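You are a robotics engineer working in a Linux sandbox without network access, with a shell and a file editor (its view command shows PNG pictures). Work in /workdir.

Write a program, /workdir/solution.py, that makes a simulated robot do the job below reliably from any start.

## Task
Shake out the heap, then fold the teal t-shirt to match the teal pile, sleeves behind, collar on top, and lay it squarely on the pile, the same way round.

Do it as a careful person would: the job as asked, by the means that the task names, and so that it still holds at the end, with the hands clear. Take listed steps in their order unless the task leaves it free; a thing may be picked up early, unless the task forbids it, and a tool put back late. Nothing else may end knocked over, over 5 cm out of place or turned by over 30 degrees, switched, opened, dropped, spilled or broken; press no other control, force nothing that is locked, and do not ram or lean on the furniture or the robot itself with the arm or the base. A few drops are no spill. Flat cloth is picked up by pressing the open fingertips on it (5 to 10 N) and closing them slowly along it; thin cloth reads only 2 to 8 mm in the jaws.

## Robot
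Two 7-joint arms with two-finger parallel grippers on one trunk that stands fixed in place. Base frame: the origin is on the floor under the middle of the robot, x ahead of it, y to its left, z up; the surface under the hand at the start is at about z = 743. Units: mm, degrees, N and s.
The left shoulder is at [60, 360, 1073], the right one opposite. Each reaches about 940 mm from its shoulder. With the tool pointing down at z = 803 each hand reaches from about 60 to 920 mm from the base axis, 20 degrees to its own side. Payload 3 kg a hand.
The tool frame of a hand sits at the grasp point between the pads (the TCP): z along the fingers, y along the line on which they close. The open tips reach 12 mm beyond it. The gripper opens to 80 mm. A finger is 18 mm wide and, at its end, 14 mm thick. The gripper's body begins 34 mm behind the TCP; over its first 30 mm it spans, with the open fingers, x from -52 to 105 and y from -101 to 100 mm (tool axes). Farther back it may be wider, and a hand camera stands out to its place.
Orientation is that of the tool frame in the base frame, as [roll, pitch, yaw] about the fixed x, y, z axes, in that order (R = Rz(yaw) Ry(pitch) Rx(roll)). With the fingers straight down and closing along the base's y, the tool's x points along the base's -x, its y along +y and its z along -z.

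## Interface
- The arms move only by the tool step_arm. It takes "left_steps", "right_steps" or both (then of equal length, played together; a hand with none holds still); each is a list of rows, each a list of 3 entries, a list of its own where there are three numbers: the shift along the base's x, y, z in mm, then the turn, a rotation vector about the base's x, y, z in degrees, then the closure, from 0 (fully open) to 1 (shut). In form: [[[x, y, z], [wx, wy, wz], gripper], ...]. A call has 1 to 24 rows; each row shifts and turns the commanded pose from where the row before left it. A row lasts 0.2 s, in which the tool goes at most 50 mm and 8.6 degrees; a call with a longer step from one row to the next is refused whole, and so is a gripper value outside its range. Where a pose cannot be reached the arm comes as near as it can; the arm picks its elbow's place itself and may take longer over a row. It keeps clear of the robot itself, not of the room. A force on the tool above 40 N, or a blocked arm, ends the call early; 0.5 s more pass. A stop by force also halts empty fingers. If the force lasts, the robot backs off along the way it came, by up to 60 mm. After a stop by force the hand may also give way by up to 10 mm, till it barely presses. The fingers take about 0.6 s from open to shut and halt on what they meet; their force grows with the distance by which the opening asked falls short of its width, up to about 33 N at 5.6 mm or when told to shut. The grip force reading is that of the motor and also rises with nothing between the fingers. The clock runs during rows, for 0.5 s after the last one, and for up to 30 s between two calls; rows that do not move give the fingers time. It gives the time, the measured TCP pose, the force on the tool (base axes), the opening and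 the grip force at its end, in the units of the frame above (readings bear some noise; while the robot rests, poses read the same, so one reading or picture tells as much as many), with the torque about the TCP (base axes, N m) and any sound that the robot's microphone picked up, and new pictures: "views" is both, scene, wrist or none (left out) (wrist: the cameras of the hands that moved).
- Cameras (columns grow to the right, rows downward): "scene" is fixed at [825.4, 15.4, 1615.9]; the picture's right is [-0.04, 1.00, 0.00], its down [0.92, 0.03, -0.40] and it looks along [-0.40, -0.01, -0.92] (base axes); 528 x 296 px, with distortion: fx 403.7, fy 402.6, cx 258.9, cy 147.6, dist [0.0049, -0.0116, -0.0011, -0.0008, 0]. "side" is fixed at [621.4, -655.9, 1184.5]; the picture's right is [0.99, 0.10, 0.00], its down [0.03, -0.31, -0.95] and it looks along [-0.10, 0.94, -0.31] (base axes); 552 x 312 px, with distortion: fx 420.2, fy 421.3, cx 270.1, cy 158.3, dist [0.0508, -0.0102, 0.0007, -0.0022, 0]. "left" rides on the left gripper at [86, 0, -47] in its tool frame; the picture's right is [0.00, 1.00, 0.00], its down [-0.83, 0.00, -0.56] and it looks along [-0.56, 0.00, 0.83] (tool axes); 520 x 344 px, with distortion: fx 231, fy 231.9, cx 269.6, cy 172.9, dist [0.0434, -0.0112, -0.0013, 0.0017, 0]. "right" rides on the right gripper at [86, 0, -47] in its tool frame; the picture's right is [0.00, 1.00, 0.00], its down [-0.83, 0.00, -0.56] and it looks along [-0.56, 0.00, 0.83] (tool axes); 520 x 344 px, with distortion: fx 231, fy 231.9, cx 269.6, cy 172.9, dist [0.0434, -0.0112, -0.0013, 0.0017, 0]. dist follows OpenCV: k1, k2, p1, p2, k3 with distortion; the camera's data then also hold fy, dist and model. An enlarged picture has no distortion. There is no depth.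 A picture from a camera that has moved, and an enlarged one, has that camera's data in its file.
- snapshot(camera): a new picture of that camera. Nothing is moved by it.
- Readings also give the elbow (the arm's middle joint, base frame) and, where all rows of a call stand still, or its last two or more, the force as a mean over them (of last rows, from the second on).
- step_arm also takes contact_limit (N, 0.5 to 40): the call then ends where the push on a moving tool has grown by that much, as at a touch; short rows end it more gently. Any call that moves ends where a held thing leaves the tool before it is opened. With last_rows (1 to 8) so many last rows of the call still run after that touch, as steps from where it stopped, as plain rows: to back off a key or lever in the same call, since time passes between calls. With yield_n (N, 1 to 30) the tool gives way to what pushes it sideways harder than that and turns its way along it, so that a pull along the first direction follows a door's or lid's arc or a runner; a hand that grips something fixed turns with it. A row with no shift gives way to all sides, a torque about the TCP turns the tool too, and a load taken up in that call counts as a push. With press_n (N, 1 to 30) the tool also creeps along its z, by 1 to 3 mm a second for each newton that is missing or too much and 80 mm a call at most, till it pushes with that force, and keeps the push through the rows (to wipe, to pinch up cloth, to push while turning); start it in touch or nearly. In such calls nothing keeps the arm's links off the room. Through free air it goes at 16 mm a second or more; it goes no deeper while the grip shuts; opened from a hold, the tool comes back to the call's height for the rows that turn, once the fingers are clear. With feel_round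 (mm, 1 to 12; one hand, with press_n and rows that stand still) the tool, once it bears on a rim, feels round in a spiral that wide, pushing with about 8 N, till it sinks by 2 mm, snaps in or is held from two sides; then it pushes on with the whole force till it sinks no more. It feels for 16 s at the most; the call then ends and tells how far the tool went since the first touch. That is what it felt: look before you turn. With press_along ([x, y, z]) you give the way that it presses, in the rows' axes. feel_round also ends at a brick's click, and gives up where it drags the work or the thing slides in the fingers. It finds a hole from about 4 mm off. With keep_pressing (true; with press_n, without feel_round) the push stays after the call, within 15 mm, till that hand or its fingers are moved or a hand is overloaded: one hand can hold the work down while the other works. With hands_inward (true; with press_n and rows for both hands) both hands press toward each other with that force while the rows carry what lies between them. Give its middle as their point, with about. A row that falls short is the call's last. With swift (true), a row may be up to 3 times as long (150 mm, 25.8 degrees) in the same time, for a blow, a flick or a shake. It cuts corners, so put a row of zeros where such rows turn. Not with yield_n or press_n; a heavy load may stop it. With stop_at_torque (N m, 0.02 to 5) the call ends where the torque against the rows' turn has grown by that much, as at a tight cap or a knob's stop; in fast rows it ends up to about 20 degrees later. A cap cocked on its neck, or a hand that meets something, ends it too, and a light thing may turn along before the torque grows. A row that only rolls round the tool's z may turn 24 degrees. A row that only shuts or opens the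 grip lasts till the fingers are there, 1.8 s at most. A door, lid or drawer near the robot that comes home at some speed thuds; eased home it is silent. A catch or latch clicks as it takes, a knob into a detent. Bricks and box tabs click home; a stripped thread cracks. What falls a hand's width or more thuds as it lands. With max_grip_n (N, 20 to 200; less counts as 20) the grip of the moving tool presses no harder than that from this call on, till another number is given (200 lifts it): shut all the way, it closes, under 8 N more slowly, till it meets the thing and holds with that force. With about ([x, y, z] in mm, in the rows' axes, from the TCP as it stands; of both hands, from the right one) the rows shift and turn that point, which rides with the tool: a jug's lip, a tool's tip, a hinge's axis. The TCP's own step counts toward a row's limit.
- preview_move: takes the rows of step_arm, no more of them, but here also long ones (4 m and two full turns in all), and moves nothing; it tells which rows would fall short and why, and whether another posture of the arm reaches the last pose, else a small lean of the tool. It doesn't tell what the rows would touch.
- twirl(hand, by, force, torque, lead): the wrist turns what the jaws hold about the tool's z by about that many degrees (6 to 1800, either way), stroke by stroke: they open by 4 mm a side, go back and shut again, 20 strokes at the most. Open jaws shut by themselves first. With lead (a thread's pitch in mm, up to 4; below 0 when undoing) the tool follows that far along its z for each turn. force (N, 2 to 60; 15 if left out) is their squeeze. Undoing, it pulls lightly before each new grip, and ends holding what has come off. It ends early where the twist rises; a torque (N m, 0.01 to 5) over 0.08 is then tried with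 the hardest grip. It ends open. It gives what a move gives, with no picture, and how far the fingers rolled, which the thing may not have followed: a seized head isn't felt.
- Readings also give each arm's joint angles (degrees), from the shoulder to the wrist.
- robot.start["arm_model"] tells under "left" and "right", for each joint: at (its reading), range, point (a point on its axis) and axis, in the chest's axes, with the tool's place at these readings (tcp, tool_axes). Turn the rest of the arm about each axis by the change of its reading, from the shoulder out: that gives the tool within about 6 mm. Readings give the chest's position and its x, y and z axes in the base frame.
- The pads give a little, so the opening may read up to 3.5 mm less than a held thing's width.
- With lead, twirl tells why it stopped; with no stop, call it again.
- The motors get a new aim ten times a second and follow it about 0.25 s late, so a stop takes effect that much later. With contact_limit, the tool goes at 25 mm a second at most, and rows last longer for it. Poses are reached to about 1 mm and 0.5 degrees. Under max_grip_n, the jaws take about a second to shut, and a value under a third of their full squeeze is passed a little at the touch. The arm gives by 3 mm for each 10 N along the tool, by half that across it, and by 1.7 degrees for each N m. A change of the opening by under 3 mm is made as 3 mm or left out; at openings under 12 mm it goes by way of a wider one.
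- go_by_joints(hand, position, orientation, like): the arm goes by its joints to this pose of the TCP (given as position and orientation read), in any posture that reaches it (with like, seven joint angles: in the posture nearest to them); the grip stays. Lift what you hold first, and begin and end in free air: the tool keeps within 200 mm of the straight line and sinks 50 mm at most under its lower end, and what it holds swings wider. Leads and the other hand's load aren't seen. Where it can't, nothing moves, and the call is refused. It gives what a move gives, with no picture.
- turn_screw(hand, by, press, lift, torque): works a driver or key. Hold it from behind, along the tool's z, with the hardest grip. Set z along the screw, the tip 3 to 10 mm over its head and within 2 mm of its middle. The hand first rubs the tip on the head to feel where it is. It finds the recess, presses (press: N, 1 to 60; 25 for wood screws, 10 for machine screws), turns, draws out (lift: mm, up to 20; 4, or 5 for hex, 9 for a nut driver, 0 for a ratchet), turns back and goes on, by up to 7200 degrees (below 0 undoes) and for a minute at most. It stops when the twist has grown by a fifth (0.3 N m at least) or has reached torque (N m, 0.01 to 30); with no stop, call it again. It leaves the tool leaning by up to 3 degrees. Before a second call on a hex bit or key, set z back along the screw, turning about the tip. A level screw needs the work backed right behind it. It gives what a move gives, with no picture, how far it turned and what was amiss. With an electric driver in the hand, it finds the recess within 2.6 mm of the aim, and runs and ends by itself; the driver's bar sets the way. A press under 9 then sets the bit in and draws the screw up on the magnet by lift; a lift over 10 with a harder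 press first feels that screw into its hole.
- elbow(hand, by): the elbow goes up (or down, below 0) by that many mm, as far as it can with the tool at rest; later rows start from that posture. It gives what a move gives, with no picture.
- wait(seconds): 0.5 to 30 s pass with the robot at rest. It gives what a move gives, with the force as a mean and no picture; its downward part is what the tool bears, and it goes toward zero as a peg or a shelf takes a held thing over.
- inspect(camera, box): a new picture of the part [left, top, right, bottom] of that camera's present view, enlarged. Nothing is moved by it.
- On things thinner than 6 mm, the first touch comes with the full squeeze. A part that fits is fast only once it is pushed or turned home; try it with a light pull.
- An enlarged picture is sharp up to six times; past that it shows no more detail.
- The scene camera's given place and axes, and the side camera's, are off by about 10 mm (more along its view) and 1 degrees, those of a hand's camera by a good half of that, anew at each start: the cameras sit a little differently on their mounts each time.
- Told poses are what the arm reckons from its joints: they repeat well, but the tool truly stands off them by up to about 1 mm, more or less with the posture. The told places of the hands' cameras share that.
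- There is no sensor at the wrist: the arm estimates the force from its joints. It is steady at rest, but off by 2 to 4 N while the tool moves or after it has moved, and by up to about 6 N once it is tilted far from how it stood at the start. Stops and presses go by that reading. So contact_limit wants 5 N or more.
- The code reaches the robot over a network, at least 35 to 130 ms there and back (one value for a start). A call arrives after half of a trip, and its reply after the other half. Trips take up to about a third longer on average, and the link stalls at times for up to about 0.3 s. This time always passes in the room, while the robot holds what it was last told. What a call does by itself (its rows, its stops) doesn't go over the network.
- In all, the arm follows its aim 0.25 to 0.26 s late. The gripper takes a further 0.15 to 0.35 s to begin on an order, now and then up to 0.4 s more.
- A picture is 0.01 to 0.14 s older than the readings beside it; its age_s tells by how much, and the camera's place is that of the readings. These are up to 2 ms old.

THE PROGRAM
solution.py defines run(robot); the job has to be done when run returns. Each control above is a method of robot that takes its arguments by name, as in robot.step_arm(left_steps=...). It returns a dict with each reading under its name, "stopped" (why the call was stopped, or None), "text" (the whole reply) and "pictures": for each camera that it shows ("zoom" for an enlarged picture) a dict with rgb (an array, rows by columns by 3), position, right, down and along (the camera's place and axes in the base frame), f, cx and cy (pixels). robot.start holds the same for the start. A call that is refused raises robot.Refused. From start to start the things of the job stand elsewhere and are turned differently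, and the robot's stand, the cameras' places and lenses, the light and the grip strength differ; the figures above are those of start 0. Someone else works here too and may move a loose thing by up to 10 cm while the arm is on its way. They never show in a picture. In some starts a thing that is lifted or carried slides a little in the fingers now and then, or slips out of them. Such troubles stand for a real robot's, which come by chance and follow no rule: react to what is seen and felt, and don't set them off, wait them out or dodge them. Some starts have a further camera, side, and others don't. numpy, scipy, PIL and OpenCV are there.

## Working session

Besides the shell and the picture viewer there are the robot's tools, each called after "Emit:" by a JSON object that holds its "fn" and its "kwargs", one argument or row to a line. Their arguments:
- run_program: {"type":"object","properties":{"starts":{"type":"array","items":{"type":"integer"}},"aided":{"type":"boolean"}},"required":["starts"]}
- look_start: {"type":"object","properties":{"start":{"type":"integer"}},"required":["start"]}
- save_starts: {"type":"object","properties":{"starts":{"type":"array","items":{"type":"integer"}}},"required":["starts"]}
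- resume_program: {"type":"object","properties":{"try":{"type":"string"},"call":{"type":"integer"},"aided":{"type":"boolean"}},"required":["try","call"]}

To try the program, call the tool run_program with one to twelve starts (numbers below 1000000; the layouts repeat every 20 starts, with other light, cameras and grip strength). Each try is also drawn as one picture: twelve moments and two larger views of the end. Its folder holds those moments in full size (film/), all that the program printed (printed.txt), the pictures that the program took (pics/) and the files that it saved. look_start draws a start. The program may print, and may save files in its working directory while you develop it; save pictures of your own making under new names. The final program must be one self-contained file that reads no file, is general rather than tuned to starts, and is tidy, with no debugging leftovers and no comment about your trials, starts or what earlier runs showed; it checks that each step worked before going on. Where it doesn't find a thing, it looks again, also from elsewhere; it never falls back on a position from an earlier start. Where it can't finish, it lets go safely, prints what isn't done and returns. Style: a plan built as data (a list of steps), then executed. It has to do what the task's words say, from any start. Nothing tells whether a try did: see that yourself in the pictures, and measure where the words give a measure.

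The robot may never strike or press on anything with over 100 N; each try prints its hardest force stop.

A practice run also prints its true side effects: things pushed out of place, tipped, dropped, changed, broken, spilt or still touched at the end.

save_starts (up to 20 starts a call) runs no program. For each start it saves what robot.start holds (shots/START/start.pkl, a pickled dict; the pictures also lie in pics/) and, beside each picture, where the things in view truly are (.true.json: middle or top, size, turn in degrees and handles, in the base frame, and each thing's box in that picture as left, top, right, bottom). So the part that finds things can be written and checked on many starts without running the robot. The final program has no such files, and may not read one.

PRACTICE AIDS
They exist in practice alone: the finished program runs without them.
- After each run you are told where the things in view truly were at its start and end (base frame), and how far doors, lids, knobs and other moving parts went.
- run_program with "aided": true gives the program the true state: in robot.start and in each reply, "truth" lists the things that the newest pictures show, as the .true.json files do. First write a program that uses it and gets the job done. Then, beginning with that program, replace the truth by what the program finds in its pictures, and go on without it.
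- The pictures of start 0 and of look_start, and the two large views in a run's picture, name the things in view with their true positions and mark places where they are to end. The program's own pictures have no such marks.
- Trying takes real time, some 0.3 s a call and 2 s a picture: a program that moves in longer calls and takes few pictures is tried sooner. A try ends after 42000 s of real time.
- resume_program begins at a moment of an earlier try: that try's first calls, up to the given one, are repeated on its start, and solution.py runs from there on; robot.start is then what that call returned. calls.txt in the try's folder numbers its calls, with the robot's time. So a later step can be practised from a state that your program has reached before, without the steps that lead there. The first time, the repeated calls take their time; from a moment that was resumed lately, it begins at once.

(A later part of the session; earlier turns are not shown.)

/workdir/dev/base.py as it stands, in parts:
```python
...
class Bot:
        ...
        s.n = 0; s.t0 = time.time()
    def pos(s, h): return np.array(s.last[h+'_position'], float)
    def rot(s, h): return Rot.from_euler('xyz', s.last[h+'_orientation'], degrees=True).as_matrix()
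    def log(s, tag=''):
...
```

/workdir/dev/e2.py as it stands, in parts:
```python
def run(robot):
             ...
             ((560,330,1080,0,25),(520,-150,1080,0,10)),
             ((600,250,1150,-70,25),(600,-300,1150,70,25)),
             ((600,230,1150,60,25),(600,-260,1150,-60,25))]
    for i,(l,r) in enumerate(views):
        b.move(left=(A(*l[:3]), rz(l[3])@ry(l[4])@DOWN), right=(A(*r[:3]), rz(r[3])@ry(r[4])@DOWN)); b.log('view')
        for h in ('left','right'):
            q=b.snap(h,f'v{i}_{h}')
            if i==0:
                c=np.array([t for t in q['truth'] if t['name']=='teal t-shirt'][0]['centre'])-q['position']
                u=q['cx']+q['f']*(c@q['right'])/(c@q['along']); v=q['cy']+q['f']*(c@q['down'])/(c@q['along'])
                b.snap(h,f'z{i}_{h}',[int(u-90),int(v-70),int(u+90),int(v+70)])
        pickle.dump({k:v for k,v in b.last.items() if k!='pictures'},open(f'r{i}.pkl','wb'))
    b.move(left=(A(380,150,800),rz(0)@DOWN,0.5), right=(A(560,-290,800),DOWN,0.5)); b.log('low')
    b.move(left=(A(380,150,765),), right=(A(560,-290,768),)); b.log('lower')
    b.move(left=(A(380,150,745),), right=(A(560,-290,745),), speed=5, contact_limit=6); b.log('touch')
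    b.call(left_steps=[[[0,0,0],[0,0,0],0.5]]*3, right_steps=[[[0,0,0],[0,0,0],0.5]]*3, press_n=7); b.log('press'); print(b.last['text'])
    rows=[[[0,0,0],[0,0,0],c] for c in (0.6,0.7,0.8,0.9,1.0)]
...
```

View /workdir/v/t.png

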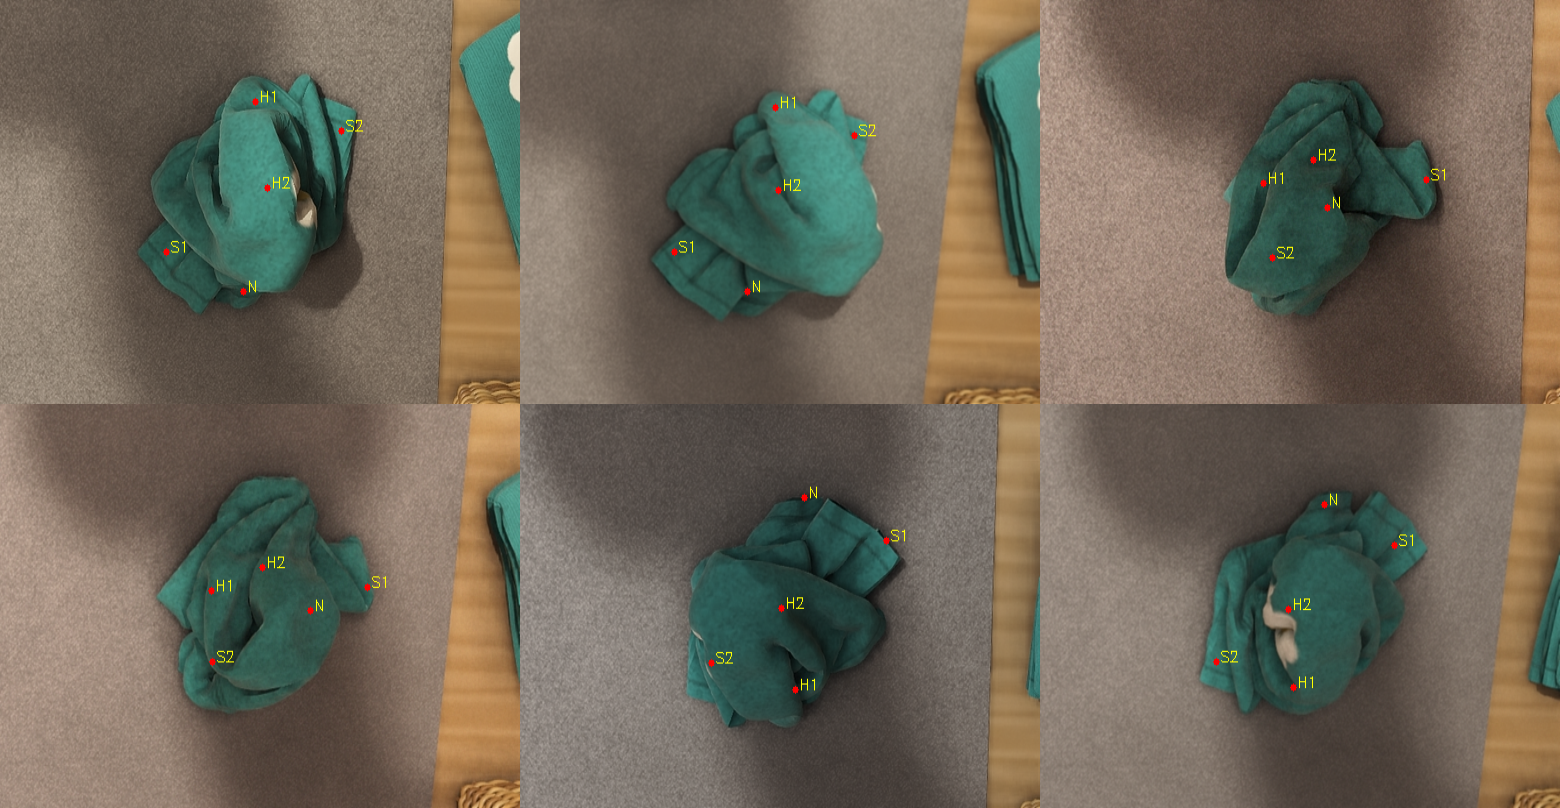

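```bash
cd /workdir; cat > dev/cal0.py <<'E'
import pickle,numpy as np,cv2,time,json,sys
from scipy.spatial.transform import Rotation as Rot
from scipy.optimize import least_squares
class View:
    def __init__(s,p,hand,mount=None):
        s.rgb=p['rgb']; s.hand=hand
        s.p0=np.array(p['position'],float)
        s.R0=Rot.from_matrix(np.array([p['right'],p['down'],p['along']],float).T).as_matrix()
        s.K=np.array([[p['f'],0,p['cx']],[0,p.get('fy',p['f']),p['cy']],[0,0,1.]])
        s.dist=np.array(p.get('dist',np.zeros(5)),float)
        s.mount(np.zeros(6) if mount is None else mount)
    def mount(s,m):
        s.p=s.p0+s.R0@m[:3]; s.R=s.R0@Rot.from_rotvec(m[3:],degrees=True).as_matrix()
    def project(s,P):
        c=(P-s.p)@s.R; z=np.maximum(c[...,2],1e-3); x=c[...,0]/z; y=c[...,1]/z
        k1,k2,p1,p2,k3=s.dist; r=np.minimum(x*x+y*y,3); g=1+r*(k1+r*(k2+r*k3))
        return np.stack([s.K[0,0]*(x*g+2*p1*x*y+p2*(r+2*x*x))+s.K[0,2], s.K[1,1]*(y*g+p1*(r+2*y*y)+2*p2*x*y)+s.K[1,2]],-1)
    def norm(s,uv):
        n=cv2.undistortPoints(np.asarray(uv,float).reshape(-1,1,2),s.K,s.dist).reshape(-1,2)
        return np.c_[n,np.ones(len(n))]
    def rays(s,uv):
        d=s.norm(uv)@s.R.T; return d/np.linalg.norm(d,axis=1,keepdims=True)
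def tri(ps,ds):
    Am=sum(np.eye(3)-np.outer(d,d) for d in ds); b=sum((np.eye(3)-np.outer(d,d))@p for p,d in zip(ps,ds))
    return np.linalg.solve(Am,b)
def calibrate(views):
    sift=cv2.SIFT_create(1200,contrastThreshold=0.015)
    F=[]
    for v in views:
        g=cv2.cvtColor(v.rgb,cv2.COLOR_RGB2GRAY); h,w=g.shape
        m=np.full(g.shape,255,np.uint8); m[int(h*.69):,:int(w*.36)]=0; m[int(h*.69):,int(w*.62):]=0
        k,d=sift.detectAndCompute(g,m); F.append((v.norm([q.pt for q in k]),d))
    pairs=[]
    for i in range(len(views)):
        for j in range(i):
            ms=[a for a,b in cv2.BFMatcher().knnMatch(F[i][1],F[j][1],k=2) if a.distance<0.75*b.distance]
            if len(ms)>3: pairs.append((i,j,F[i][0][[m.queryIdx for m in ms]],F[j][0][[m.trainIdx for m in ms]]))
    def errs(x):
        for v in views: v.mount(x[:6] if v.hand=='left' else x[6:])
        out=[];pts=[]
        for i,j,a,b in pairs:
            da=a@views[i].R.T; db=b@views[j].R.T
            da/=np.linalg.norm(da,axis=1,keepdims=True); db/=np.linalg.norm(db,axis=1,keepdims=True)
            n=np.cross(da,db); nn=np.linalg.norm(n,axis=1); w=views[j].p-views[i].p
            ta=np.einsum('ij,ij->i',np.cross(w,db),n)/nn**2
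            out.append(n@w/nn); pts.append(views[i].p+da*ta[:,None])
        return np.concatenate(out),np.vstack(pts)
    x=np.zeros(12); sig=np.tile([4,4,4,.5,.5,.5],2)
    for gate in (20,6,3):
        e,P=errs(x); keep=(abs(e)<gate)&(abs(P[:,2]-780)<110)
        x=least_squares(lambda x:np.r_[errs(x)[0][keep]/1.0,x/sig],x,loss='soft_l1').x
    e,P=errs(x)
    return x,keep.sum(),np.std(e[keep]),P[keep]
def daisy(v,guess):
    hsv=cv2.cvtColor(v.rgb,cv2.COLOR_RGB2HSV)
    m=((hsv[...,0]>17)&(hsv[...,0]<35)&(hsv[...,1]>150)&(hsv[...,2]>90)).astype(np.uint8)
    n,l,st,c=cv2.connectedComponentsWithStats(m)
    g=v.project(guess)
    best=[i for i in range(1,n) if 60<st[i,4]<1500 and np.linalg.norm(c[i]-g)<15]
    return c[best[0]] if best else None
if __name__=='__main__':
  for s in (0,1,2,3,4,5,7,9,13,18):
    views=[];T={}
    for i in range(4):
        for h in ('left','right'):
            q=pickle.load(open(f'runs/003_start{s}/v{i}_{h}.pkl','rb')); views.append(View(q,h))
            for t in q['truth']: T[(t['name'],t['centre'][2])]=t
    t=T[('folded teal t-shirt',771.0)]; a=np.radians(t['yaw']+90); u=np.array([np.cos(a),np.sin(a),0]); w=np.array([-u[1],u[0],0])
    g=np.array(t['centre'])-55*u+[0,0,11]
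    def report():
        o=[]
        for v in views:
            c=daisy(v,g)
            if c is not None:
                d=v.rays([c])[0]; P=v.p+d*(782-v.p[2])/d[2]-t['centre']; o.append(f"{v.hand[0]}({P@u:.1f},{P@w:.1f})")
        return ' '.join(o)
    print(s,'raw',report())
    t0=time.time(); x,n,e,P=calibrate(views)
    print('   cal',report(),'|',np.round(x,1),n,round(e,2),round(time.time()-t0,1), np.percentile(P[:,2],[10,30,50]).round(1))
E
python3 dev/cal0.py
```

```text
0 raw l(-69.7,-11.8) l(-67.7,-3.4) l(-69.4,1.7) l(-60.5,-10.2)
   cal l(-65.1,-2.7) l(-64.4,2.2) l(-62.6,1.0) l(-63.8,-2.6) | [ 4.9 -1.8 -5.9 -0.4  0.3  0.  -0.8 -3.9 -0.8  0.4  0.7  0.3] 557 0.91 1.3 [733.6 740.9 757.2]
1 raw l(-71.3,-2.0) l(-70.4,2.1) l(-65.6,9.5) l(-65.6,-7.7)
   cal l(-62.3,-3.2) l(-64.3,2.2) l(-62.7,2.8) l(-61.4,-2.0) | [ -1.8   1.8   4.9  -0.6   0.1   0.1  -2.9   0.4 -10.1   0.2   0.2  -0.4] 422 0.94 1.6 [728.  739.1 755.2]
2 raw l(-55.3,-7.6) r(-75.9,-17.0) l(-58.7,7.0) l(-57.4,-4.9) l(-60.4,3.8)
   cal l(-64.9,-2.8) r(-67.9,-13.1) l(-64.2,2.3) r(-70.7,-18.2) l(-61.6,2.1) l(-63.0,-2.0) | [ -4.1  -1.2 -17.8   0.5  -0.   -0.6   7.3  -1.8   7.   -0.1   0.3   0.6] 462 0.96 1.6 [729.6 742.  759.8]
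3 raw l(-56.0,3.5) l(-58.9,8.6) l(-53.5,0.2) l(-63.1,5.4)
   cal l(-62.2,-1.0) l(-63.0,1.7) l(-62.2,2.3) l(-60.5,-0.7) | [-3.9 -2.7 -7.7  0.3 -0.3  0.   2.6  3.9  3.6  0.3 -0.2 -0.3] 423 1.07 1.3 [739.8 750.2 768.6]
4 raw l(-50.1,-12.4) l(-56.1,-3.2) l(-65.2,-8.7) l(-51.4,2.6)
   cal l(-62.8,-0.6) l(-63.5,1.9) l(-62.9,2.8) l(-62.3,-0.6) | [  3.1  -3.7 -12.9   0.6   0.4  -0.2  -6.6   0.7  -2.5  -0.1   0.1  -0.5] 491 0.89 1.2 [738.2 748.2 768.1]
5 raw l(-73.3,-5.2) l(-71.7,0.0) l(-67.3,9.4) l(-65.1,-10.1)
   cal l(-62.4,-2.9) l(-64.2,1.1) l(-62.5,1.7) l(-61.6,-2.1) | [-1.4  6.   3.9 -0.3  0.3  0.6 -2.6  4.1 -1.  -0.1  0.4  0.4] 562 0.86 1.1 [734.4 740.8 757.8]
7 raw l(-63.7,9.5) l(-62.7,6.7) l(-55.2,6.4) l(-67.4,2.5)
   cal l(-62.0,-2.8) l(-61.7,1.3) l(-61.0,1.4) l(-60.6,-1.2) | [-4.9  0.5 11.5 -0.3 -0.2 -0.2  2.7 -1.4 12.7  0.6 -0.3  0.1] 415 0.96 1.2 [732.4 741.7 753.8]
9 raw l(-62.1,1.5) l(-63.4,4.5) l(-57.8,0.9) l(-65.6,0.5)
   cal l(-62.2,-6.3) l(-64.9,-1.6) l(-62.8,-1.1) l(-61.2,-5.3) | [-4.8  0.1  5.   0.3 -0.   0.1  0.9 -4.4  7.  -0.3 -0.   0. ] 506 0.98 1.2 [731.4 740.  759.4]
13 raw l(-60.9,-7.8) l(-65.3,-2.4) l(-66.4,2.3) l(-57.0,-4.8)
   cal l(-61.0,-2.5) l(-64.2,1.0) l(-62.5,2.7) l(-60.3,-1.7) | [-0.2  1.7 -0.2 -0.1  0.5  0.  -3.  -0.5 -5.3  0.2 -0.2  0.1] 457 0.93 1.2 [733.1 747.5 763. ]
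18 raw l(-58.0,-2.8) l(-60.3,-0.8) l(-60.6,-2.3) l(-58.5,0.5)
   cal l(-62.4,-1.8) l(-62.7,0.3) l(-61.9,1.0) l(-61.0,-0.9) | [ 3.5 -0.3 -4.3  0.3 -0.4 -0.3 -5.8 -2.2  7.7  0.1 -0.1  0.6] 350 1.16 1.2 [735.6 744.3 764.5]
```

```bash
cd /workdir; cat > dev/t1.py <<'E'
import sys; sys.path.insert(0,'dev')
from cal0 import *
out=[]
for s in (0,2,4,5,7,9):
    views=[]
    for i in range(4):
        for h in ('left','right'):
            q=pickle.load(open(f'runs/003_start{s}/v{i}_{h}.pkl','rb')); views.append(View(q,h))
            if i==0: t=[t for t in q['truth'] if t['name']=='teal t-shirt'][0]
    x,*_=calibrate(views)
    zs=[View(pickle.load(open(f'runs/003_start{s}/z0_{h}.pkl','rb')),h,x[:6] if h=='left' else x[6:]) for h in ('left','right')]
    c=t['centre']
    X,Y=np.meshgrid(c[0]+170-np.arange(340.),c[1]+170-np.arange(340.),indexing='ij')
    def warp(v,img,z,border):
        uv=v.project(np.stack([X,Y,np.full_like(X,z)],-1)).astype(np.float32)
        return cv2.remap(img,uv[...,0],uv[...,1],cv2.INTER_LINEAR,borderValue=border)
    def teal(v):
        f=v.rgb.astype(np.float32); a=(f[...,1]-f[...,0])/(f[...,1]+f[...,0]+20)
        h,w=a.shape
        if v not in zs: a[int(h*.69):]=1
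        return a
    from scipy.ndimage import binary_fill_holes
    ms=[binary_fill_holes(teal(v)>0.05).astype(np.float32) for v in views+zs]
    H=np.zeros(X.shape); ok=np.ones(X.shape,bool)
    for z in range(747,870,4):
        ok&=np.min([warp(v,m,z,1) for v,m in zip(views+zs,ms)],0)>0.5
        H+=4*ok
    im=warp(zs[0],zs[0].rgb,746,0)[:,:,::-1].copy()
    cs,_=cv2.findContours((H>0).astype(np.uint8),cv2.RETR_EXTERNAL,cv2.CHAIN_APPROX_NONE); cv2.drawContours(im,cs,-1,(0,255,255),1)
    for n,p in zip(['H1','H2','S1','S2','N'],t['own_corners']+[t['neck']]):
        u,v=int(c[1]+170-p[1]),int(c[0]+170-p[0]); cv2.circle(im,(u,v),2,(0,0,255),-1); cv2.putText(im,n,(u+4,v),0,0.4,(255,255,255),1)
    out.append(np.vstack([im,cv2.applyColorMap((H*2).astype(np.uint8),cv2.COLORMAP_JET)]))
cv2.imwrite('v/t.png',np.hstack(out[:4]))
E
python3 dev/t1.py
```

```text
(no output)
```

View /workdir/v/t.png

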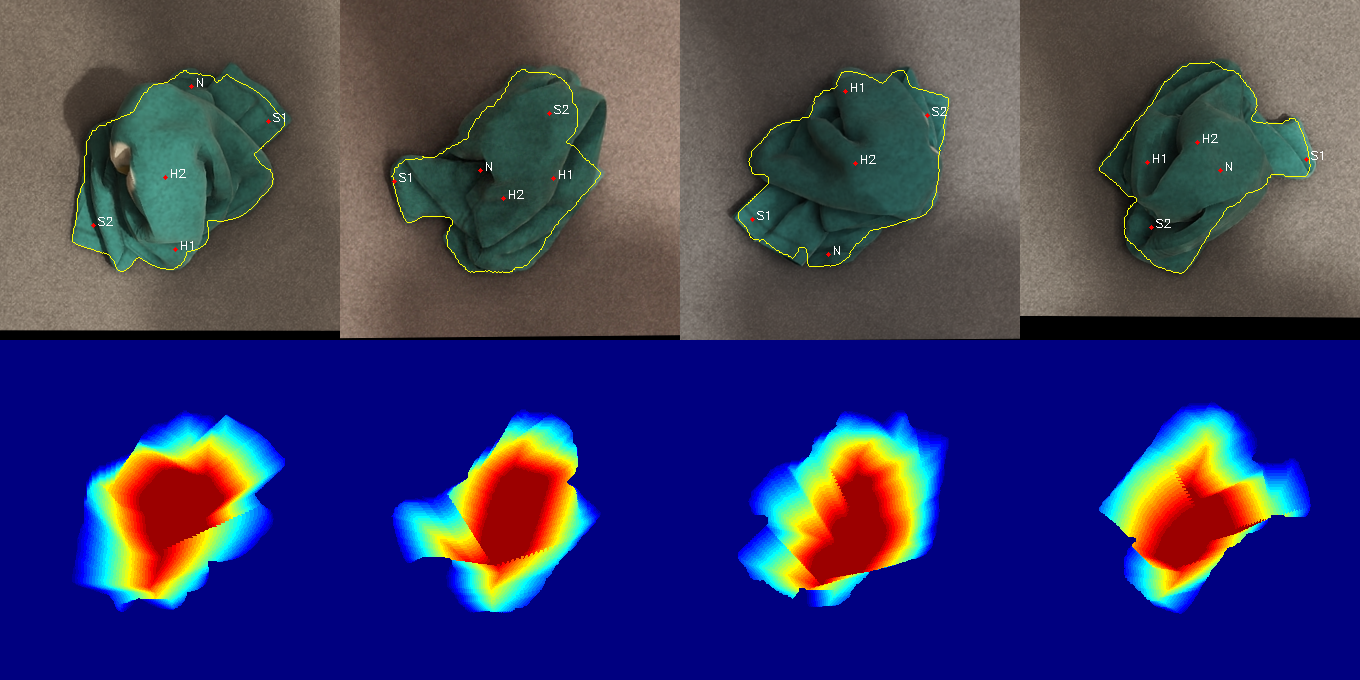

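```bash
cd /workdir; for s in 0 1 2 3 4 7 9 13 18; do grep -E '\] (touch|close|down\+close)' runs/003_start$s/printed.txt | sed -E 's/the force on the tool passed its limit at 40 N \(the readings are from after the stop\); the commanded pose is now the measured one/F40/; s/the force on the tool changed by.*tool got/CL/; s/\[-?1[78][0-9.]*, [-0-9.]*, -?1[78][0-9.]*\]//g' | cut -c8-200; done; grep -A32 '\] close' runs/003_start1/printed.txt | grep -vE '^(left|right)_(pos|ori|joint|elbow|moment)' | cut -c1-300 | tail -n +2 | head -16
```

```text
s sim   17.6] touch stopped in row 5 (right hand): F40 | l [380.2, 149.7, 753.4]  F[0.5, -0.6, 0.4] o39.9 | r [560.1, -289.9, 755.6]  F[-0.3, -1.8, 1.2] o39.9
s sim   20.8] close stopped in row 5 (left hand): F40 | l [381.3, 150.8, 752.6]  F[-0.5, -0.3, 0.7] o0.0 | r [560.0, -290.1, 755.6]  F[-0.5, -1.4, -0.3] o0.0
s sim   24.7] down+close stopped in row 9 (right hand): F40 | l [379.6, 150.2, 752.5]  F[0.7, 0.6, 0.7] o0.0 | r [561.2, -289.8, 755.6]  F[-0.8, -2.1, 0.4] o0.0
s sim   18.8] touch stopped in row 5 (right hand): CL | l [380.4, 149.9, 753.3]  F[-1.5, 0.6, -1.0] o40.0 | r [560.9, -289.6, 755.5]  F[-0.5, 1.1, 0.9] o40.0
s sim   21.0] close stopped in row 1 (left hand): F40 | l [380.6, 150.0, 752.4]  F[0.1, 2.5, -1.6] o32.2 | r [560.9, -289.9, 755.2]  F[-1.3, 0.9, 2.1] o31.9
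s sim   23.4] down+close stopped in row 4 (right hand): F40 | l [380.1, 149.6, 755.6]  F[1.0, 2.7, -1.4] o40.0 | r [560.9, -290.0, 755.3]  F[-0.7, 0.6, 1.1] o40.0
s sim   19.5] touch stopped in row 5 (right hand): CL | l [380.3, 149.7, 752.6]  F[-1.3, 1.9, 1.3] o40.1 | r [560.3, -290.0, 755.2]  F[-0.7, 0.5, 1.7] o40.1
s sim   22.1] close stopped in row 2 (left hand): F40 | l [380.1, 149.2, 752.7]  F[-2.2, -0.2, 0.6] o23.5 | r [560.7, -289.9, 755.2]  F[0.0, -0.1, 0.4] o24.0
s sim   24.4] down+close stopped in row 3 (right hand): F40 | l [380.7, 150.0, 757.1]  F[-1.3, 0.1, -0.2] o39.6 | r [560.0, -290.7, 755.1]  F[0.2, 0.5, -0.2] o40.1
s sim   16.9] touch stopped in row 5 (right hand): F40 | l [381.0, 149.1, 754.2]  F[1.1, 0.1, -1.2] o40.0 | r [560.6, -289.7, 755.2]  F[-0.2, 0.2, 1.3] o40.0
s sim   19.1] close stopped in row 1 (left hand): F40 | l [381.1, 150.1, 752.4]  F[1.3, 0.2, -1.3] o32.2 | r [560.3, -289.6, 755.0]  F[0.0, 0.2, 0.9] o31.9
s sim   21.7] down+close stopped in row 5 (left hand): F40 | l [380.1, 150.0, 753.4]  F[0.8, 1.8, -1.1] o32.2 | r [561.5, -290.4, 760.5]  F[1.1, -0.4, -0.6] o31.9
s sim   19.7] touch stopped in row 5 (left hand): F40 | l [380.4, 150.1, 752.8]  F[0.6, -0.2, 1.9] o40.0 | r [560.8, -290.3, 755.6]  F[-0.5, -0.2, 2.7] o40.0
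s sim   22.8] close stopped in row 4 (left hand): F40 | l [380.4, 149.7, 752.7]  F[0.4, -0.4, 0.4] o8.4 | r [560.1, -290.4, 755.4]  F[0.1, -0.6, 2.7] o7.6
s sim   26.2] down+close stopped in row 4 (left hand): F40 | l [380.7, 150.1, 752.9]  F[2.3, 0.6, -0.2] o40.4 | r [560.5, -290.3, 770.5]  F[0.0, -1.5, 0.7] o39.6
s sim   20.2] touch stopped in row 5 (right hand): F40 | l [380.4, 149.4, 752.7]  F[0.2, 0.0, 0.2] o40.0 | r [559.8, -290.6, 755.3]  F[0.4, -1.8, -1.0] o40.0
s sim   22.4] close stopped in row 1 (left hand): F40 | l [380.5, 149.3, 752.7]  F[0.0, 0.0, 0.3] o32.2 | r [559.9, -290.5, 755.2]  F[-0.2, -0.5, -0.7] o31.9
s sim   25.9] down+close stopped in row 6 (left hand): F40 | l [379.6, 150.3, 752.9]  F[0.3, 0.0, -0.8] o32.2 | r [560.6, -289.9, 755.1]  F[0.1, -0.2, 1.0] o23.6
s sim   19.1] touch stopped in row 5 (right hand): F40 | l [380.8, 150.1, 753.4]  F[-0.6, -0.9, -0.6] o40.1 | r [560.0, -290.3, 755.7]  F[0.0, 0.4, -0.3] o40.1
s sim   22.3] close  | l [380.4, 151.1, 751.9]  F[-2.1, 3.3, 6.5] o0.0 | r [560.7, -290.4, 755.7]  F[-0.9, -1.3, 8.7] o0.0
s sim   24.7] down+close stopped in row 3 (right hand): F40 | l [379.3, 149.2, 758.9]  F[1.3, -0.6, 0.5] o40.1 | r [558.3, -290.2, 756.8]  F[0.9, -1.1, 0.1] o40.1
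s sim   15.9] touch stopped in row 5 (left hand): F40 | l [380.2, 150.0, 752.6]  F[0.1, 0.2, 0.4] o40.0 | r [560.3, -290.6, 756.0]  F[0.5, 1.7, -0.8] o40.0
s sim   19.6] close stopped in row 5 (right hand): F40 | l [380.1, 149.9, 752.4]  F[-0.1, 2.4, 1.3] o0.0 | r [560.9, -290.9, 755.7]  F[-0.5, 0.4, 0.7] o0.0
s sim   21.9] down+close stopped in row 3 (right hand): F40 | l [379.6, 150.4, 760.8]  F[-1.3, 1.3, 0.4] o40.0 | r [558.2, -290.3, 756.2]  F[0.1, 1.8, -1.6] o40.0
s sim   20.6] touch stopped in row 5 (right hand): CL | l [380.3, 149.4, 754.5]  F[0.5, -1.1, 1.6] o40.0 | r [560.0, -290.5, 755.8]  F[0.0, -1.0, -0.1] o40.0
s sim   23.6] close  | l [380.5, 150.3, 752.2]  F[-1.8, 0.5, 5.3] o0.0 | r [559.5, -290.3, 755.7]  F[-0.4, 1.4, 5.3] o0.0
s sim   26.7] down+close stopped in row 3 (right hand): F40 | l [379.4, 149.3, 757.5]  F[0.2, -1.4, -0.8] o40.0 | r [558.9, -290.4, 756.6]  F[0.4, -0.5, -1.3] o40.0
time_s: 21.0
left_force: [0.1, 2.5, -1.6]
left_opening: 32.2
left_gripper_force: 0.1
right_force: [-1.3, 0.9, 2.1]
right_opening: 31.9
right_gripper_force: 0.0
left joints allow a turn about the tool's z of: [300.0, -130.0]
right joints allow a turn about the tool's z of: [150.0, -260.0]
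chest position: [0.2, -0.1, 1073.1]
chest axes: [[1.0, 0.0, 0.0], [0.0, 1.0, 0.0001], [0.0, -0.0001, 1.0]]
stops so far: 1, the hardest at 40 N
stopped in row 1 (left hand): the force on the tool passed its limit at 40 N (the readings are from after the stop); the commanded pose is now the measured one
[    76s sim   22.2] up  | l [379.8, 149.7, 789.9] [-180.0, 0.2, 179.9] F[-0.1, 1.0, 0.1] o40.0 | r [560.8, -290.2, 789.9] [179.9, 0.1, -179.8] F[0.1, -0.2, -1.4] o40.0
[    79s sim   23.4] down+close stopped in row 4 (right hand): the force on the tool passed its limit at 40 N (the readings are from after the stop); the commanded pose is now the measured one | l [380.1, 149.6, 755.6] [-180.0, 0.2, 179.9] F[1.0, 2.7, -1.4] o40.0 | r [560.9, -290.0, 755.3] [180.0, 0
[    81s sim   24.2] up  | l [379.6, 150.0, 789.3] [-180.0, 0.3, 180.0] F[0.0, 1.4, -0.3] o40.0 | r [560.6, -290.3, 788.8] [179.9, 0.1, -179.8] F[0.0, 0.1, -1.1] o40.0
```

```bash
cd /workdir; cat > dev/core.py <<'E'
import itertools
import math
from dataclasses import dataclass, replace

import cv2
import numpy as np
from scipy import ndimage
from scipy.optimize import least_squares
from scipy.spatial.transform import Rotation

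HANDS = ("left", "right")
SIDE = {"left": 1.0, "right": -1.0}
TABLE_Z = 743.0
TIP = 12.0
CELL = 2.0
GRID_X = np.arange(220.0, 1060.0, CELL)
GRID_Y = np.arange(-560.0, 640.0, CELL)
GRID = np.stack(np.meshgrid(GRID_X, GRID_Y, indexing="ij"), -1)
DOWN = np.diag([-1.0, 1.0, -1.0])


def vec(*values):
    return np.array(values, float)


def unit(v):
    return np.asarray(v, float) / max(np.linalg.norm(v), 1e-9)


def norm(v):
    return float(np.linalg.norm(v))


def heading(v):
    return math.degrees(math.atan2(v[1], v[0]))


def towards(angle):
    return vec(math.cos(math.radians(angle)), math.sin(math.radians(angle)))


def across(v):
    return vec(-v[1], v[0])


def wrap(angle, middle=0.0, period=360.0):
    return middle + (angle - middle + period / 2) % period - period / 2


def at(xy, z):
    return vec(xy[0], xy[1], z)


def cell_of(xy):
    return (np.asarray(xy) - GRID[0, 0]) / CELL


def sample(image, xy):
    cells = cell_of(xy)
    return ndimage.map_coordinates(image, [cells[..., 0], cells[..., 1]], order=1, mode="nearest")


def disc(radius):
    size = 2 * int(round(radius / CELL)) + 1
    return cv2.getStructuringElement(cv2.MORPH_ELLIPSE, (size, size))


# ---------------------------------------------------------------- arms

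@dataclass(frozen=True)
class Pose:
    """A hand's TCP, its turn about the vertical, its body's lean (degrees, in x and y) and jaw gap."""
    p: np.ndarray
    yaw: float = 0.0
    lean: tuple = (0.0, 0.0)
    gap: float = 80.0

    def matrix(self):
        tilt = Rotation.from_rotvec([-self.lean[1], self.lean[0], 0], degrees=True)
        return (tilt * Rotation.from_euler("z", self.yaw, degrees=True)).as_matrix() @ DOWN

    def blend(self, other, t):
        lean = np.array(self.lean) * (1 - t) + np.array(other.lean) * t
        return Pose(self.p * (1 - t) + other.p * t, self.yaw * (1 - t) + other.yaw * t,
                    tuple(lean), self.gap * (1 - t) + other.gap * t)

    def moved(self, *shift):
        return replace(self, p=self.p + vec(*shift))


HAND_BALLS = np.array([[0, 0, -8, 26], [-8, -64, -66, 44], [-8, -20, -66, 44], [-8, 20, -66, 44],
                       [-8, 64, -66, 44], [78, 0, -58, 36], [0, 0, -135, 52], [0, 0, -195, 58],
                       [0, 0, -250, 58]], float)
HAND_CORNERS = np.array([[x, y, -34] for x, y in
                         [(-52, 0), (-35, -101), (-35, 101), (35, -101), (35, 101), (105, -25), (105, 25)]], float)


def shoulder(hand):
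    return vec(60, 360 * SIDE[hand], 1073)


def wrist(hand, pose):
    axis = pose.matrix()[:, 2]
    back = pose.p - 207 * axis
    home = shoulder(hand) - back
    return back + 88 * unit(home - axis * (home @ axis))


def stretch_of(hand, pose):
    return norm(wrist(hand, pose) - shoulder(hand))


def within_reach(hand, pose, limit=700.0):
    """The same pose, leant towards the shoulder as far as it takes to reach it."""
    home = unit((shoulder(hand) - pose.p)[:2])
    for extra in range(0, 70, 3):
        tried = replace(pose, lean=tuple(np.array(pose.lean) + extra * home))
        if stretch_of(hand, tried) <= limit:
            break
    return tried


def yaw_room(hand, pose):
    """Degrees left to the last wrist joint before its stop."""
    bearing = heading((pose.p - shoulder(hand))[:2])
    return 160 - abs(pose.yaw - bearing + 45 * SIDE[hand])


def arm_balls(hand, pose):
    joint, root = wrist(hand, pose), shoulder(hand)
    span = min(norm(joint - root), 719.0)
    line = unit(joint - root)
    along = (326.6 ** 2 - 392.8 ** 2 + span ** 2) / (2 * span)
    elbow = root + along * line + math.sqrt(max(326.6 ** 2 - along ** 2, 0)) * unit(vec(0, 0, 1) - line * line[2])
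    links = [joint + (elbow - joint) * t for t in np.linspace(0, 1, 6)] + [(elbow + root) / 2]
    centres = np.vstack([pose.p + HAND_BALLS[:, :3] @ pose.matrix().T, links])
    return centres, np.r_[HAND_BALLS[:, 3], np.full(len(links), 65.0)]


def clearance(poses):
    (a, ra), (b, rb) = (arm_balls(hand, poses[hand]) for hand in HANDS)
    return float((np.linalg.norm(a[:, None] - b, axis=2) - ra[:, None] - rb).min())


class Arms:
    """Plays lists of waypoints, each {hand: Pose}, as rows of step_arm."""

    def __init__(self, robot):
        self.robot = robot
        self.reply = robot.start
        self.pose = {hand: self.measured(hand, 0.0, self.opening(hand)) for hand in HANDS}

    def opening(self, hand):
        return float(self.reply[hand + "_opening"])

    def force(self, hand):
        return np.array(self.reply[hand + "_force"], float)

    def measured(self, hand, near_yaw, gap):
        matrix = Rotation.from_euler("xyz", self.reply[hand + "_orientation"], degrees=True).as_matrix()
        up = -matrix[:, 2]
        lean = unit(up[:2]) * math.degrees(math.acos(min(up[2], 1.0)))
        level = Pose(vec(0, 0, 0), 0.0, tuple(lean)).matrix() @ DOWN
        turn = level.T @ matrix @ DOWN
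        return Pose(np.array(self.reply[hand + "_position"], float), wrap(heading(turn[:2, 0]), near_yaw),
                    tuple(lean), gap)

    def rows_between(self, start, goal, step, turn):
        count = goal.get("rows", 1)
        for hand in HANDS:
            if hand in goal:
                a, b = start[hand], goal[hand]
                angle = math.hypot(b.yaw - a.yaw, norm(np.subtract(b.lean, a.lean)))
                count = max(count, math.ceil(norm(b.p - a.p) / goal.get("step", step)), math.ceil(angle / turn))
        return [{hand: start[hand].blend(goal.get(hand, start[hand]), (i + 1) / count) for hand in HANDS}
                for i in range(count)]

    def go(self, *waypoints, step=48.0, **options):
        """Returns why the motion was stopped, or None."""
        hands = [hand for hand in HANDS if any(hand in point for point in waypoints)]
        path = [dict(self.pose)]
        for point in waypoints:
            path += self.rows_between(path[-1], point, step, 22.0 if options.get("swift") else 8.0)
        path = path[1:]
        calls = math.ceil(len(path) / 24)
        size = math.ceil(len(path) / calls)
        for first in range(0, len(path), size):
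            stopped = self.play(hands, path[first:first + size], options)
            if stopped:
                return stopped
        return None

    def play(self, hands, path, options):
        most, most_turn = (149.0, 25.5) if options.get("swift") else (49.8, 8.5)
        steps = {}
        for hand in hands:
            place, matrix, rows = self.pose[hand].p, self.pose[hand].matrix(), []
            for poses in path:
                shift = poses[hand].p - place
                turn = Rotation.from_matrix(poses[hand].matrix() @ matrix.T).as_rotvec(degrees=True)
                shift, turn = shift * min(1, most / max(norm(shift), 1e-9)), turn * min(1, most_turn / max(norm(turn), 1e-9))
                place, matrix = place + shift, Rotation.from_rotvec(turn, degrees=True).as_matrix() @ matrix
                rows.append([shift.round(3).tolist(), turn.round(4).tolist(),
                             float(np.clip(1 - poses[hand].gap / 80, 0, 1))])
            steps[hand + "_steps"] = rows
        self.send(**steps, **options)
        stopped = self.reply["stopped"]
        for hand in hands:
            told = path[-1][hand]
            found = self.measured(hand, self.pose[hand].yaw if stopped and abs(told.yaw - self.pose[hand].yaw) < 90
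                                  else (told.yaw + self.pose[hand].yaw) / 2 if stopped else told.yaw, told.gap)
            astray = stopped or "press_n" in options or norm(found.p - told.p) > 4
            self.pose[hand] = found if astray else told.blend(found, 0.4)
        return stopped

    def send(self, **arguments):
        self.reply = self.robot.step_arm(**arguments)


# ---------------------------------------------------------------- cameras

class View:
    """One picture of a hand camera, with the camera's corrected place."""

    def __init__(self, picture, hand, mount):
        self.rgb, self.hand = picture["rgb"], hand
        self.told_place = np.array(picture["position"], float)
        axes = np.array([picture["right"], picture["down"], picture["along"]], float).T
        self.told_axes = Rotation.from_matrix(axes).as_matrix()
        self.lens = np.array([[picture["f"], 0, picture["cx"]],
                              [0, picture.get("fy", picture["f"]), picture["cy"]], [0, 0, 1]], float)
        self.dist = np.array(picture.get("dist", np.zeros(5)), float)
        self.remount(mount)

    def remount(self, mount):
        self.place = self.told_place + self.told_axes @ mount[:3]
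        self.axes = self.told_axes @ Rotation.from_rotvec(mount[3:], degrees=True).as_matrix()

    def project(self, points):
        local = (points - self.place) @ self.axes
        x, y = np.moveaxis(local[..., :2] / np.maximum(local[..., 2:], 1e-3), -1, 0)
        k1, k2, p1, p2, k3 = self.dist
        r = np.minimum(x * x + y * y, 3.0)
        gain = 1 + r * (k1 + r * (k2 + r * k3))
        u = x * gain + 2 * p1 * x * y + p2 * (r + 2 * x * x)
        v = y * gain + 2 * p2 * x * y + p1 * (r + 2 * y * y)
        return np.stack([u * self.lens[0, 0] + self.lens[0, 2], v * self.lens[1, 1] + self.lens[1, 2]], -1)

    def directions(self, pixels):
        flat = cv2.undistortPoints(np.asarray(pixels, float).reshape(-1, 1, 2), self.lens, self.dist).reshape(-1, 2)
        rays = np.c_[flat, np.ones(len(flat))]
        return rays / np.linalg.norm(rays, axis=1, keepdims=True)

    def unhidden(self):
        """The part of the picture that the hand's own open fingers leave free."""
        rows, columns = np.indices(self.rgb.shape[:2])
        x, y = (columns - self.lens[0, 2]) / self.lens[0, 0], (rows - self.lens[1, 2]) / self.lens[1, 1]
        return ~((y > 0.24) & (abs(x) > 0.27) & (abs(x) < 0.72 + 1.2 * (y - 0.24)))

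    def from_above(self, image, z, outside=0):
        pixels = self.project(np.dstack([GRID, np.full(GRID.shape[:2], z)])).astype(np.float32)
        return cv2.remap(image, pixels[..., 0], pixels[..., 1], cv2.INTER_LINEAR, borderValue=outside)

    def tealness(self):
        rgb = self.rgb.astype(np.float32)
        return (rgb[..., 1] - rgb[..., 0]) / (rgb[..., 1] + rgb[..., 0] + 20)


def fit_mounts(views):
    """How each camera sits on its hand: rays to the same feature have to meet."""
    sift = cv2.SIFT_create(1200, contrastThreshold=0.015)
    features = []
    for view in views:
        points, looks = sift.detectAndCompute(cv2.cvtColor(view.rgb, cv2.COLOR_RGB2GRAY), view.unhidden().astype(np.uint8))
        if len(points) > 10:
            features.append((view, view.directions([point.pt for point in points]), looks))
    pairs = []
    for (a, rays_a, looks_a), (b, rays_b, looks_b) in itertools.combinations(features, 2):
        good = [m for m, n in cv2.BFMatcher().knnMatch(looks_a, looks_b, k=2) if m.distance < 0.75 * n.distance]
        if len(good) > 3:
            pairs.append((a, b, rays_a[[m.queryIdx for m in good]], rays_b[[m.trainIdx for m in good]]))

    def meetings(mounts):
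        for view in views:
            view.remount(mounts.reshape(2, 6)[HANDS.index(view.hand)])
        gaps, heights = [], []
        for a, b, rays_a, rays_b in pairs:
            rays_a, rays_b, base = rays_a @ a.axes.T, rays_b @ b.axes.T, b.place - a.place
            normal = np.cross(rays_a, rays_b)
            size = np.linalg.norm(normal, axis=1) + 1e-9
            gaps.append(normal @ base / size)
            heights.append(a.place[2] + rays_a[:, 2] * (np.cross(base, rays_b) * normal).sum(1) / size ** 2)
        return np.concatenate(gaps), np.concatenate(heights)

    mounts, spread = np.zeros(12), np.tile([5, 5, 8, 0.5, 0.5, 0.5], 2)
    for gate in (20, 6, 3) if pairs else ():
        gaps, heights = meetings(mounts)
        keep = (abs(gaps) < gate) & (abs(heights - TABLE_Z - 40) < 110)
        mounts = least_squares(lambda m: np.r_[meetings(m)[0][keep], m / spread], mounts, loss="soft_l1").x
    for view in views:
        view.remount(mounts.reshape(2, 6)[HANDS.index(view.hand)])
    return dict(zip(HANDS, mounts.reshape(2, 6)))


def teal_map(views, z):
    """Cells of the plane at height z that every camera which sees them finds covered with teal cloth."""
    seen = np.zeros(GRID.shape[:2], bool)
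    covered = np.ones(GRID.shape[:2], bool)
    for view in views:
        teal = view.tealness()
        inside = ndimage.binary_fill_holes(teal > 0.08)
        teal = np.where(inside, np.maximum(teal, 0.12), teal).astype(np.float32)
        free = view.from_above(view.unhidden().astype(np.float32), z) > 0.99
        covered &= ~free | (view.from_above(teal, z) > 0.08)
        seen |= free
    return cv2.morphologyEx((covered & seen).astype(np.uint8), cv2.MORPH_OPEN, disc(2)).astype(bool)


def blobs(mask, least_area=4000):
    labels, count = ndimage.label(mask)
    found = [ndimage.binary_fill_holes(labels == i) for i in range(1, count + 1)
             if (labels == i).sum() * CELL ** 2 > least_area]
    return sorted(found, key=np.sum, reverse=True)


def outline(mask):
    contours, _ = cv2.findContours(mask.astype(np.uint8), cv2.RETR_EXTERNAL, cv2.CHAIN_APPROX_NONE)
    cells = max(contours, key=len)[:, 0]
    return GRID[cells[:, 1], cells[:, 0]]


@dataclass
class Tip:
    """A corner of an outline: where it is, which way it points, and the share of cloth round it."""
    xy: np.ndarray
    out: np.ndarray
    filled: float


def tips_of(mask, radius=26.0):
    kernel = disc(radius).astype(np.float32)
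    kernel /= kernel.sum()
    image = mask.astype(np.float32)
    edge = outline(mask)
    share = cv2.filter2D(image, -1, kernel)
    filled = sample(share, edge)
    middle = np.stack([sample(cv2.filter2D(image * GRID[..., i].astype(np.float32), -1, kernel), edge)
                       for i in range(2)], -1) / filled[:, None]
    sharpest = ndimage.minimum_filter1d(filled, 25, mode="wrap")
    found = []
    for i in np.flatnonzero((filled <= sharpest) & (filled < 0.45)):
        if all(norm(edge[i] - tip.xy) > 15 for tip in found):
            found.append(Tip(edge[i], unit(edge[i] - middle[i]), float(filled[i])))
    return found
E
cat > dev/t2.py <<'E'
import sys,pickle; sys.path.insert(0,'dev')
from core import *
out=[]
for s in (0,2,4,5,7,9,13,18):
    views=[]
    for i in range(4):
        for h in HANDS:
            q=pickle.load(open(f'runs/003_start{s}/v{i}_{h}.pkl','rb')); views.append(View(q,h,np.zeros(6)))
            if i==0: t=[t for t in q['truth'] if t['name']=='teal t-shirt'][0]
    m=fit_mounts(views)
    M=teal_map(views,746)
    B=min(blobs(M),key=lambda b:GRID[b][:,1].mean())
    im=views[0].from_above(views[0].rgb,746)[:,:,::-1].copy()
    im=cv2.resize(im,None,fx=3,fy=3)
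    px=lambda xy:tuple(int(round(v*3+1)) for v in cell_of(xy)[::-1])
    for p in outline(B): cv2.circle(im,px(p),1,(0,255,255),-1)
    c=GRID[B].mean(0)
    for tp in tips_of(B):
        cv2.line(im,px(tp.xy),px(tp.xy+tp.out*15),(0,0,255),2); cv2.putText(im,'%.2f %d'%(tp.filled,norm(tp.xy-c)),px(tp.xy+tp.out*15),0,0.4,(255,255,255),1)
    u,v=px(c); out.append(cv2.resize(im[v-240:v+240,u-240:u+240],(390,390)))
cv2.imwrite('v/t.png',np.vstack([np.hstack(out[:4]),np.hstack(out[4:])]))
E
python3 dev/t2.py
```

```text
(no output)
```

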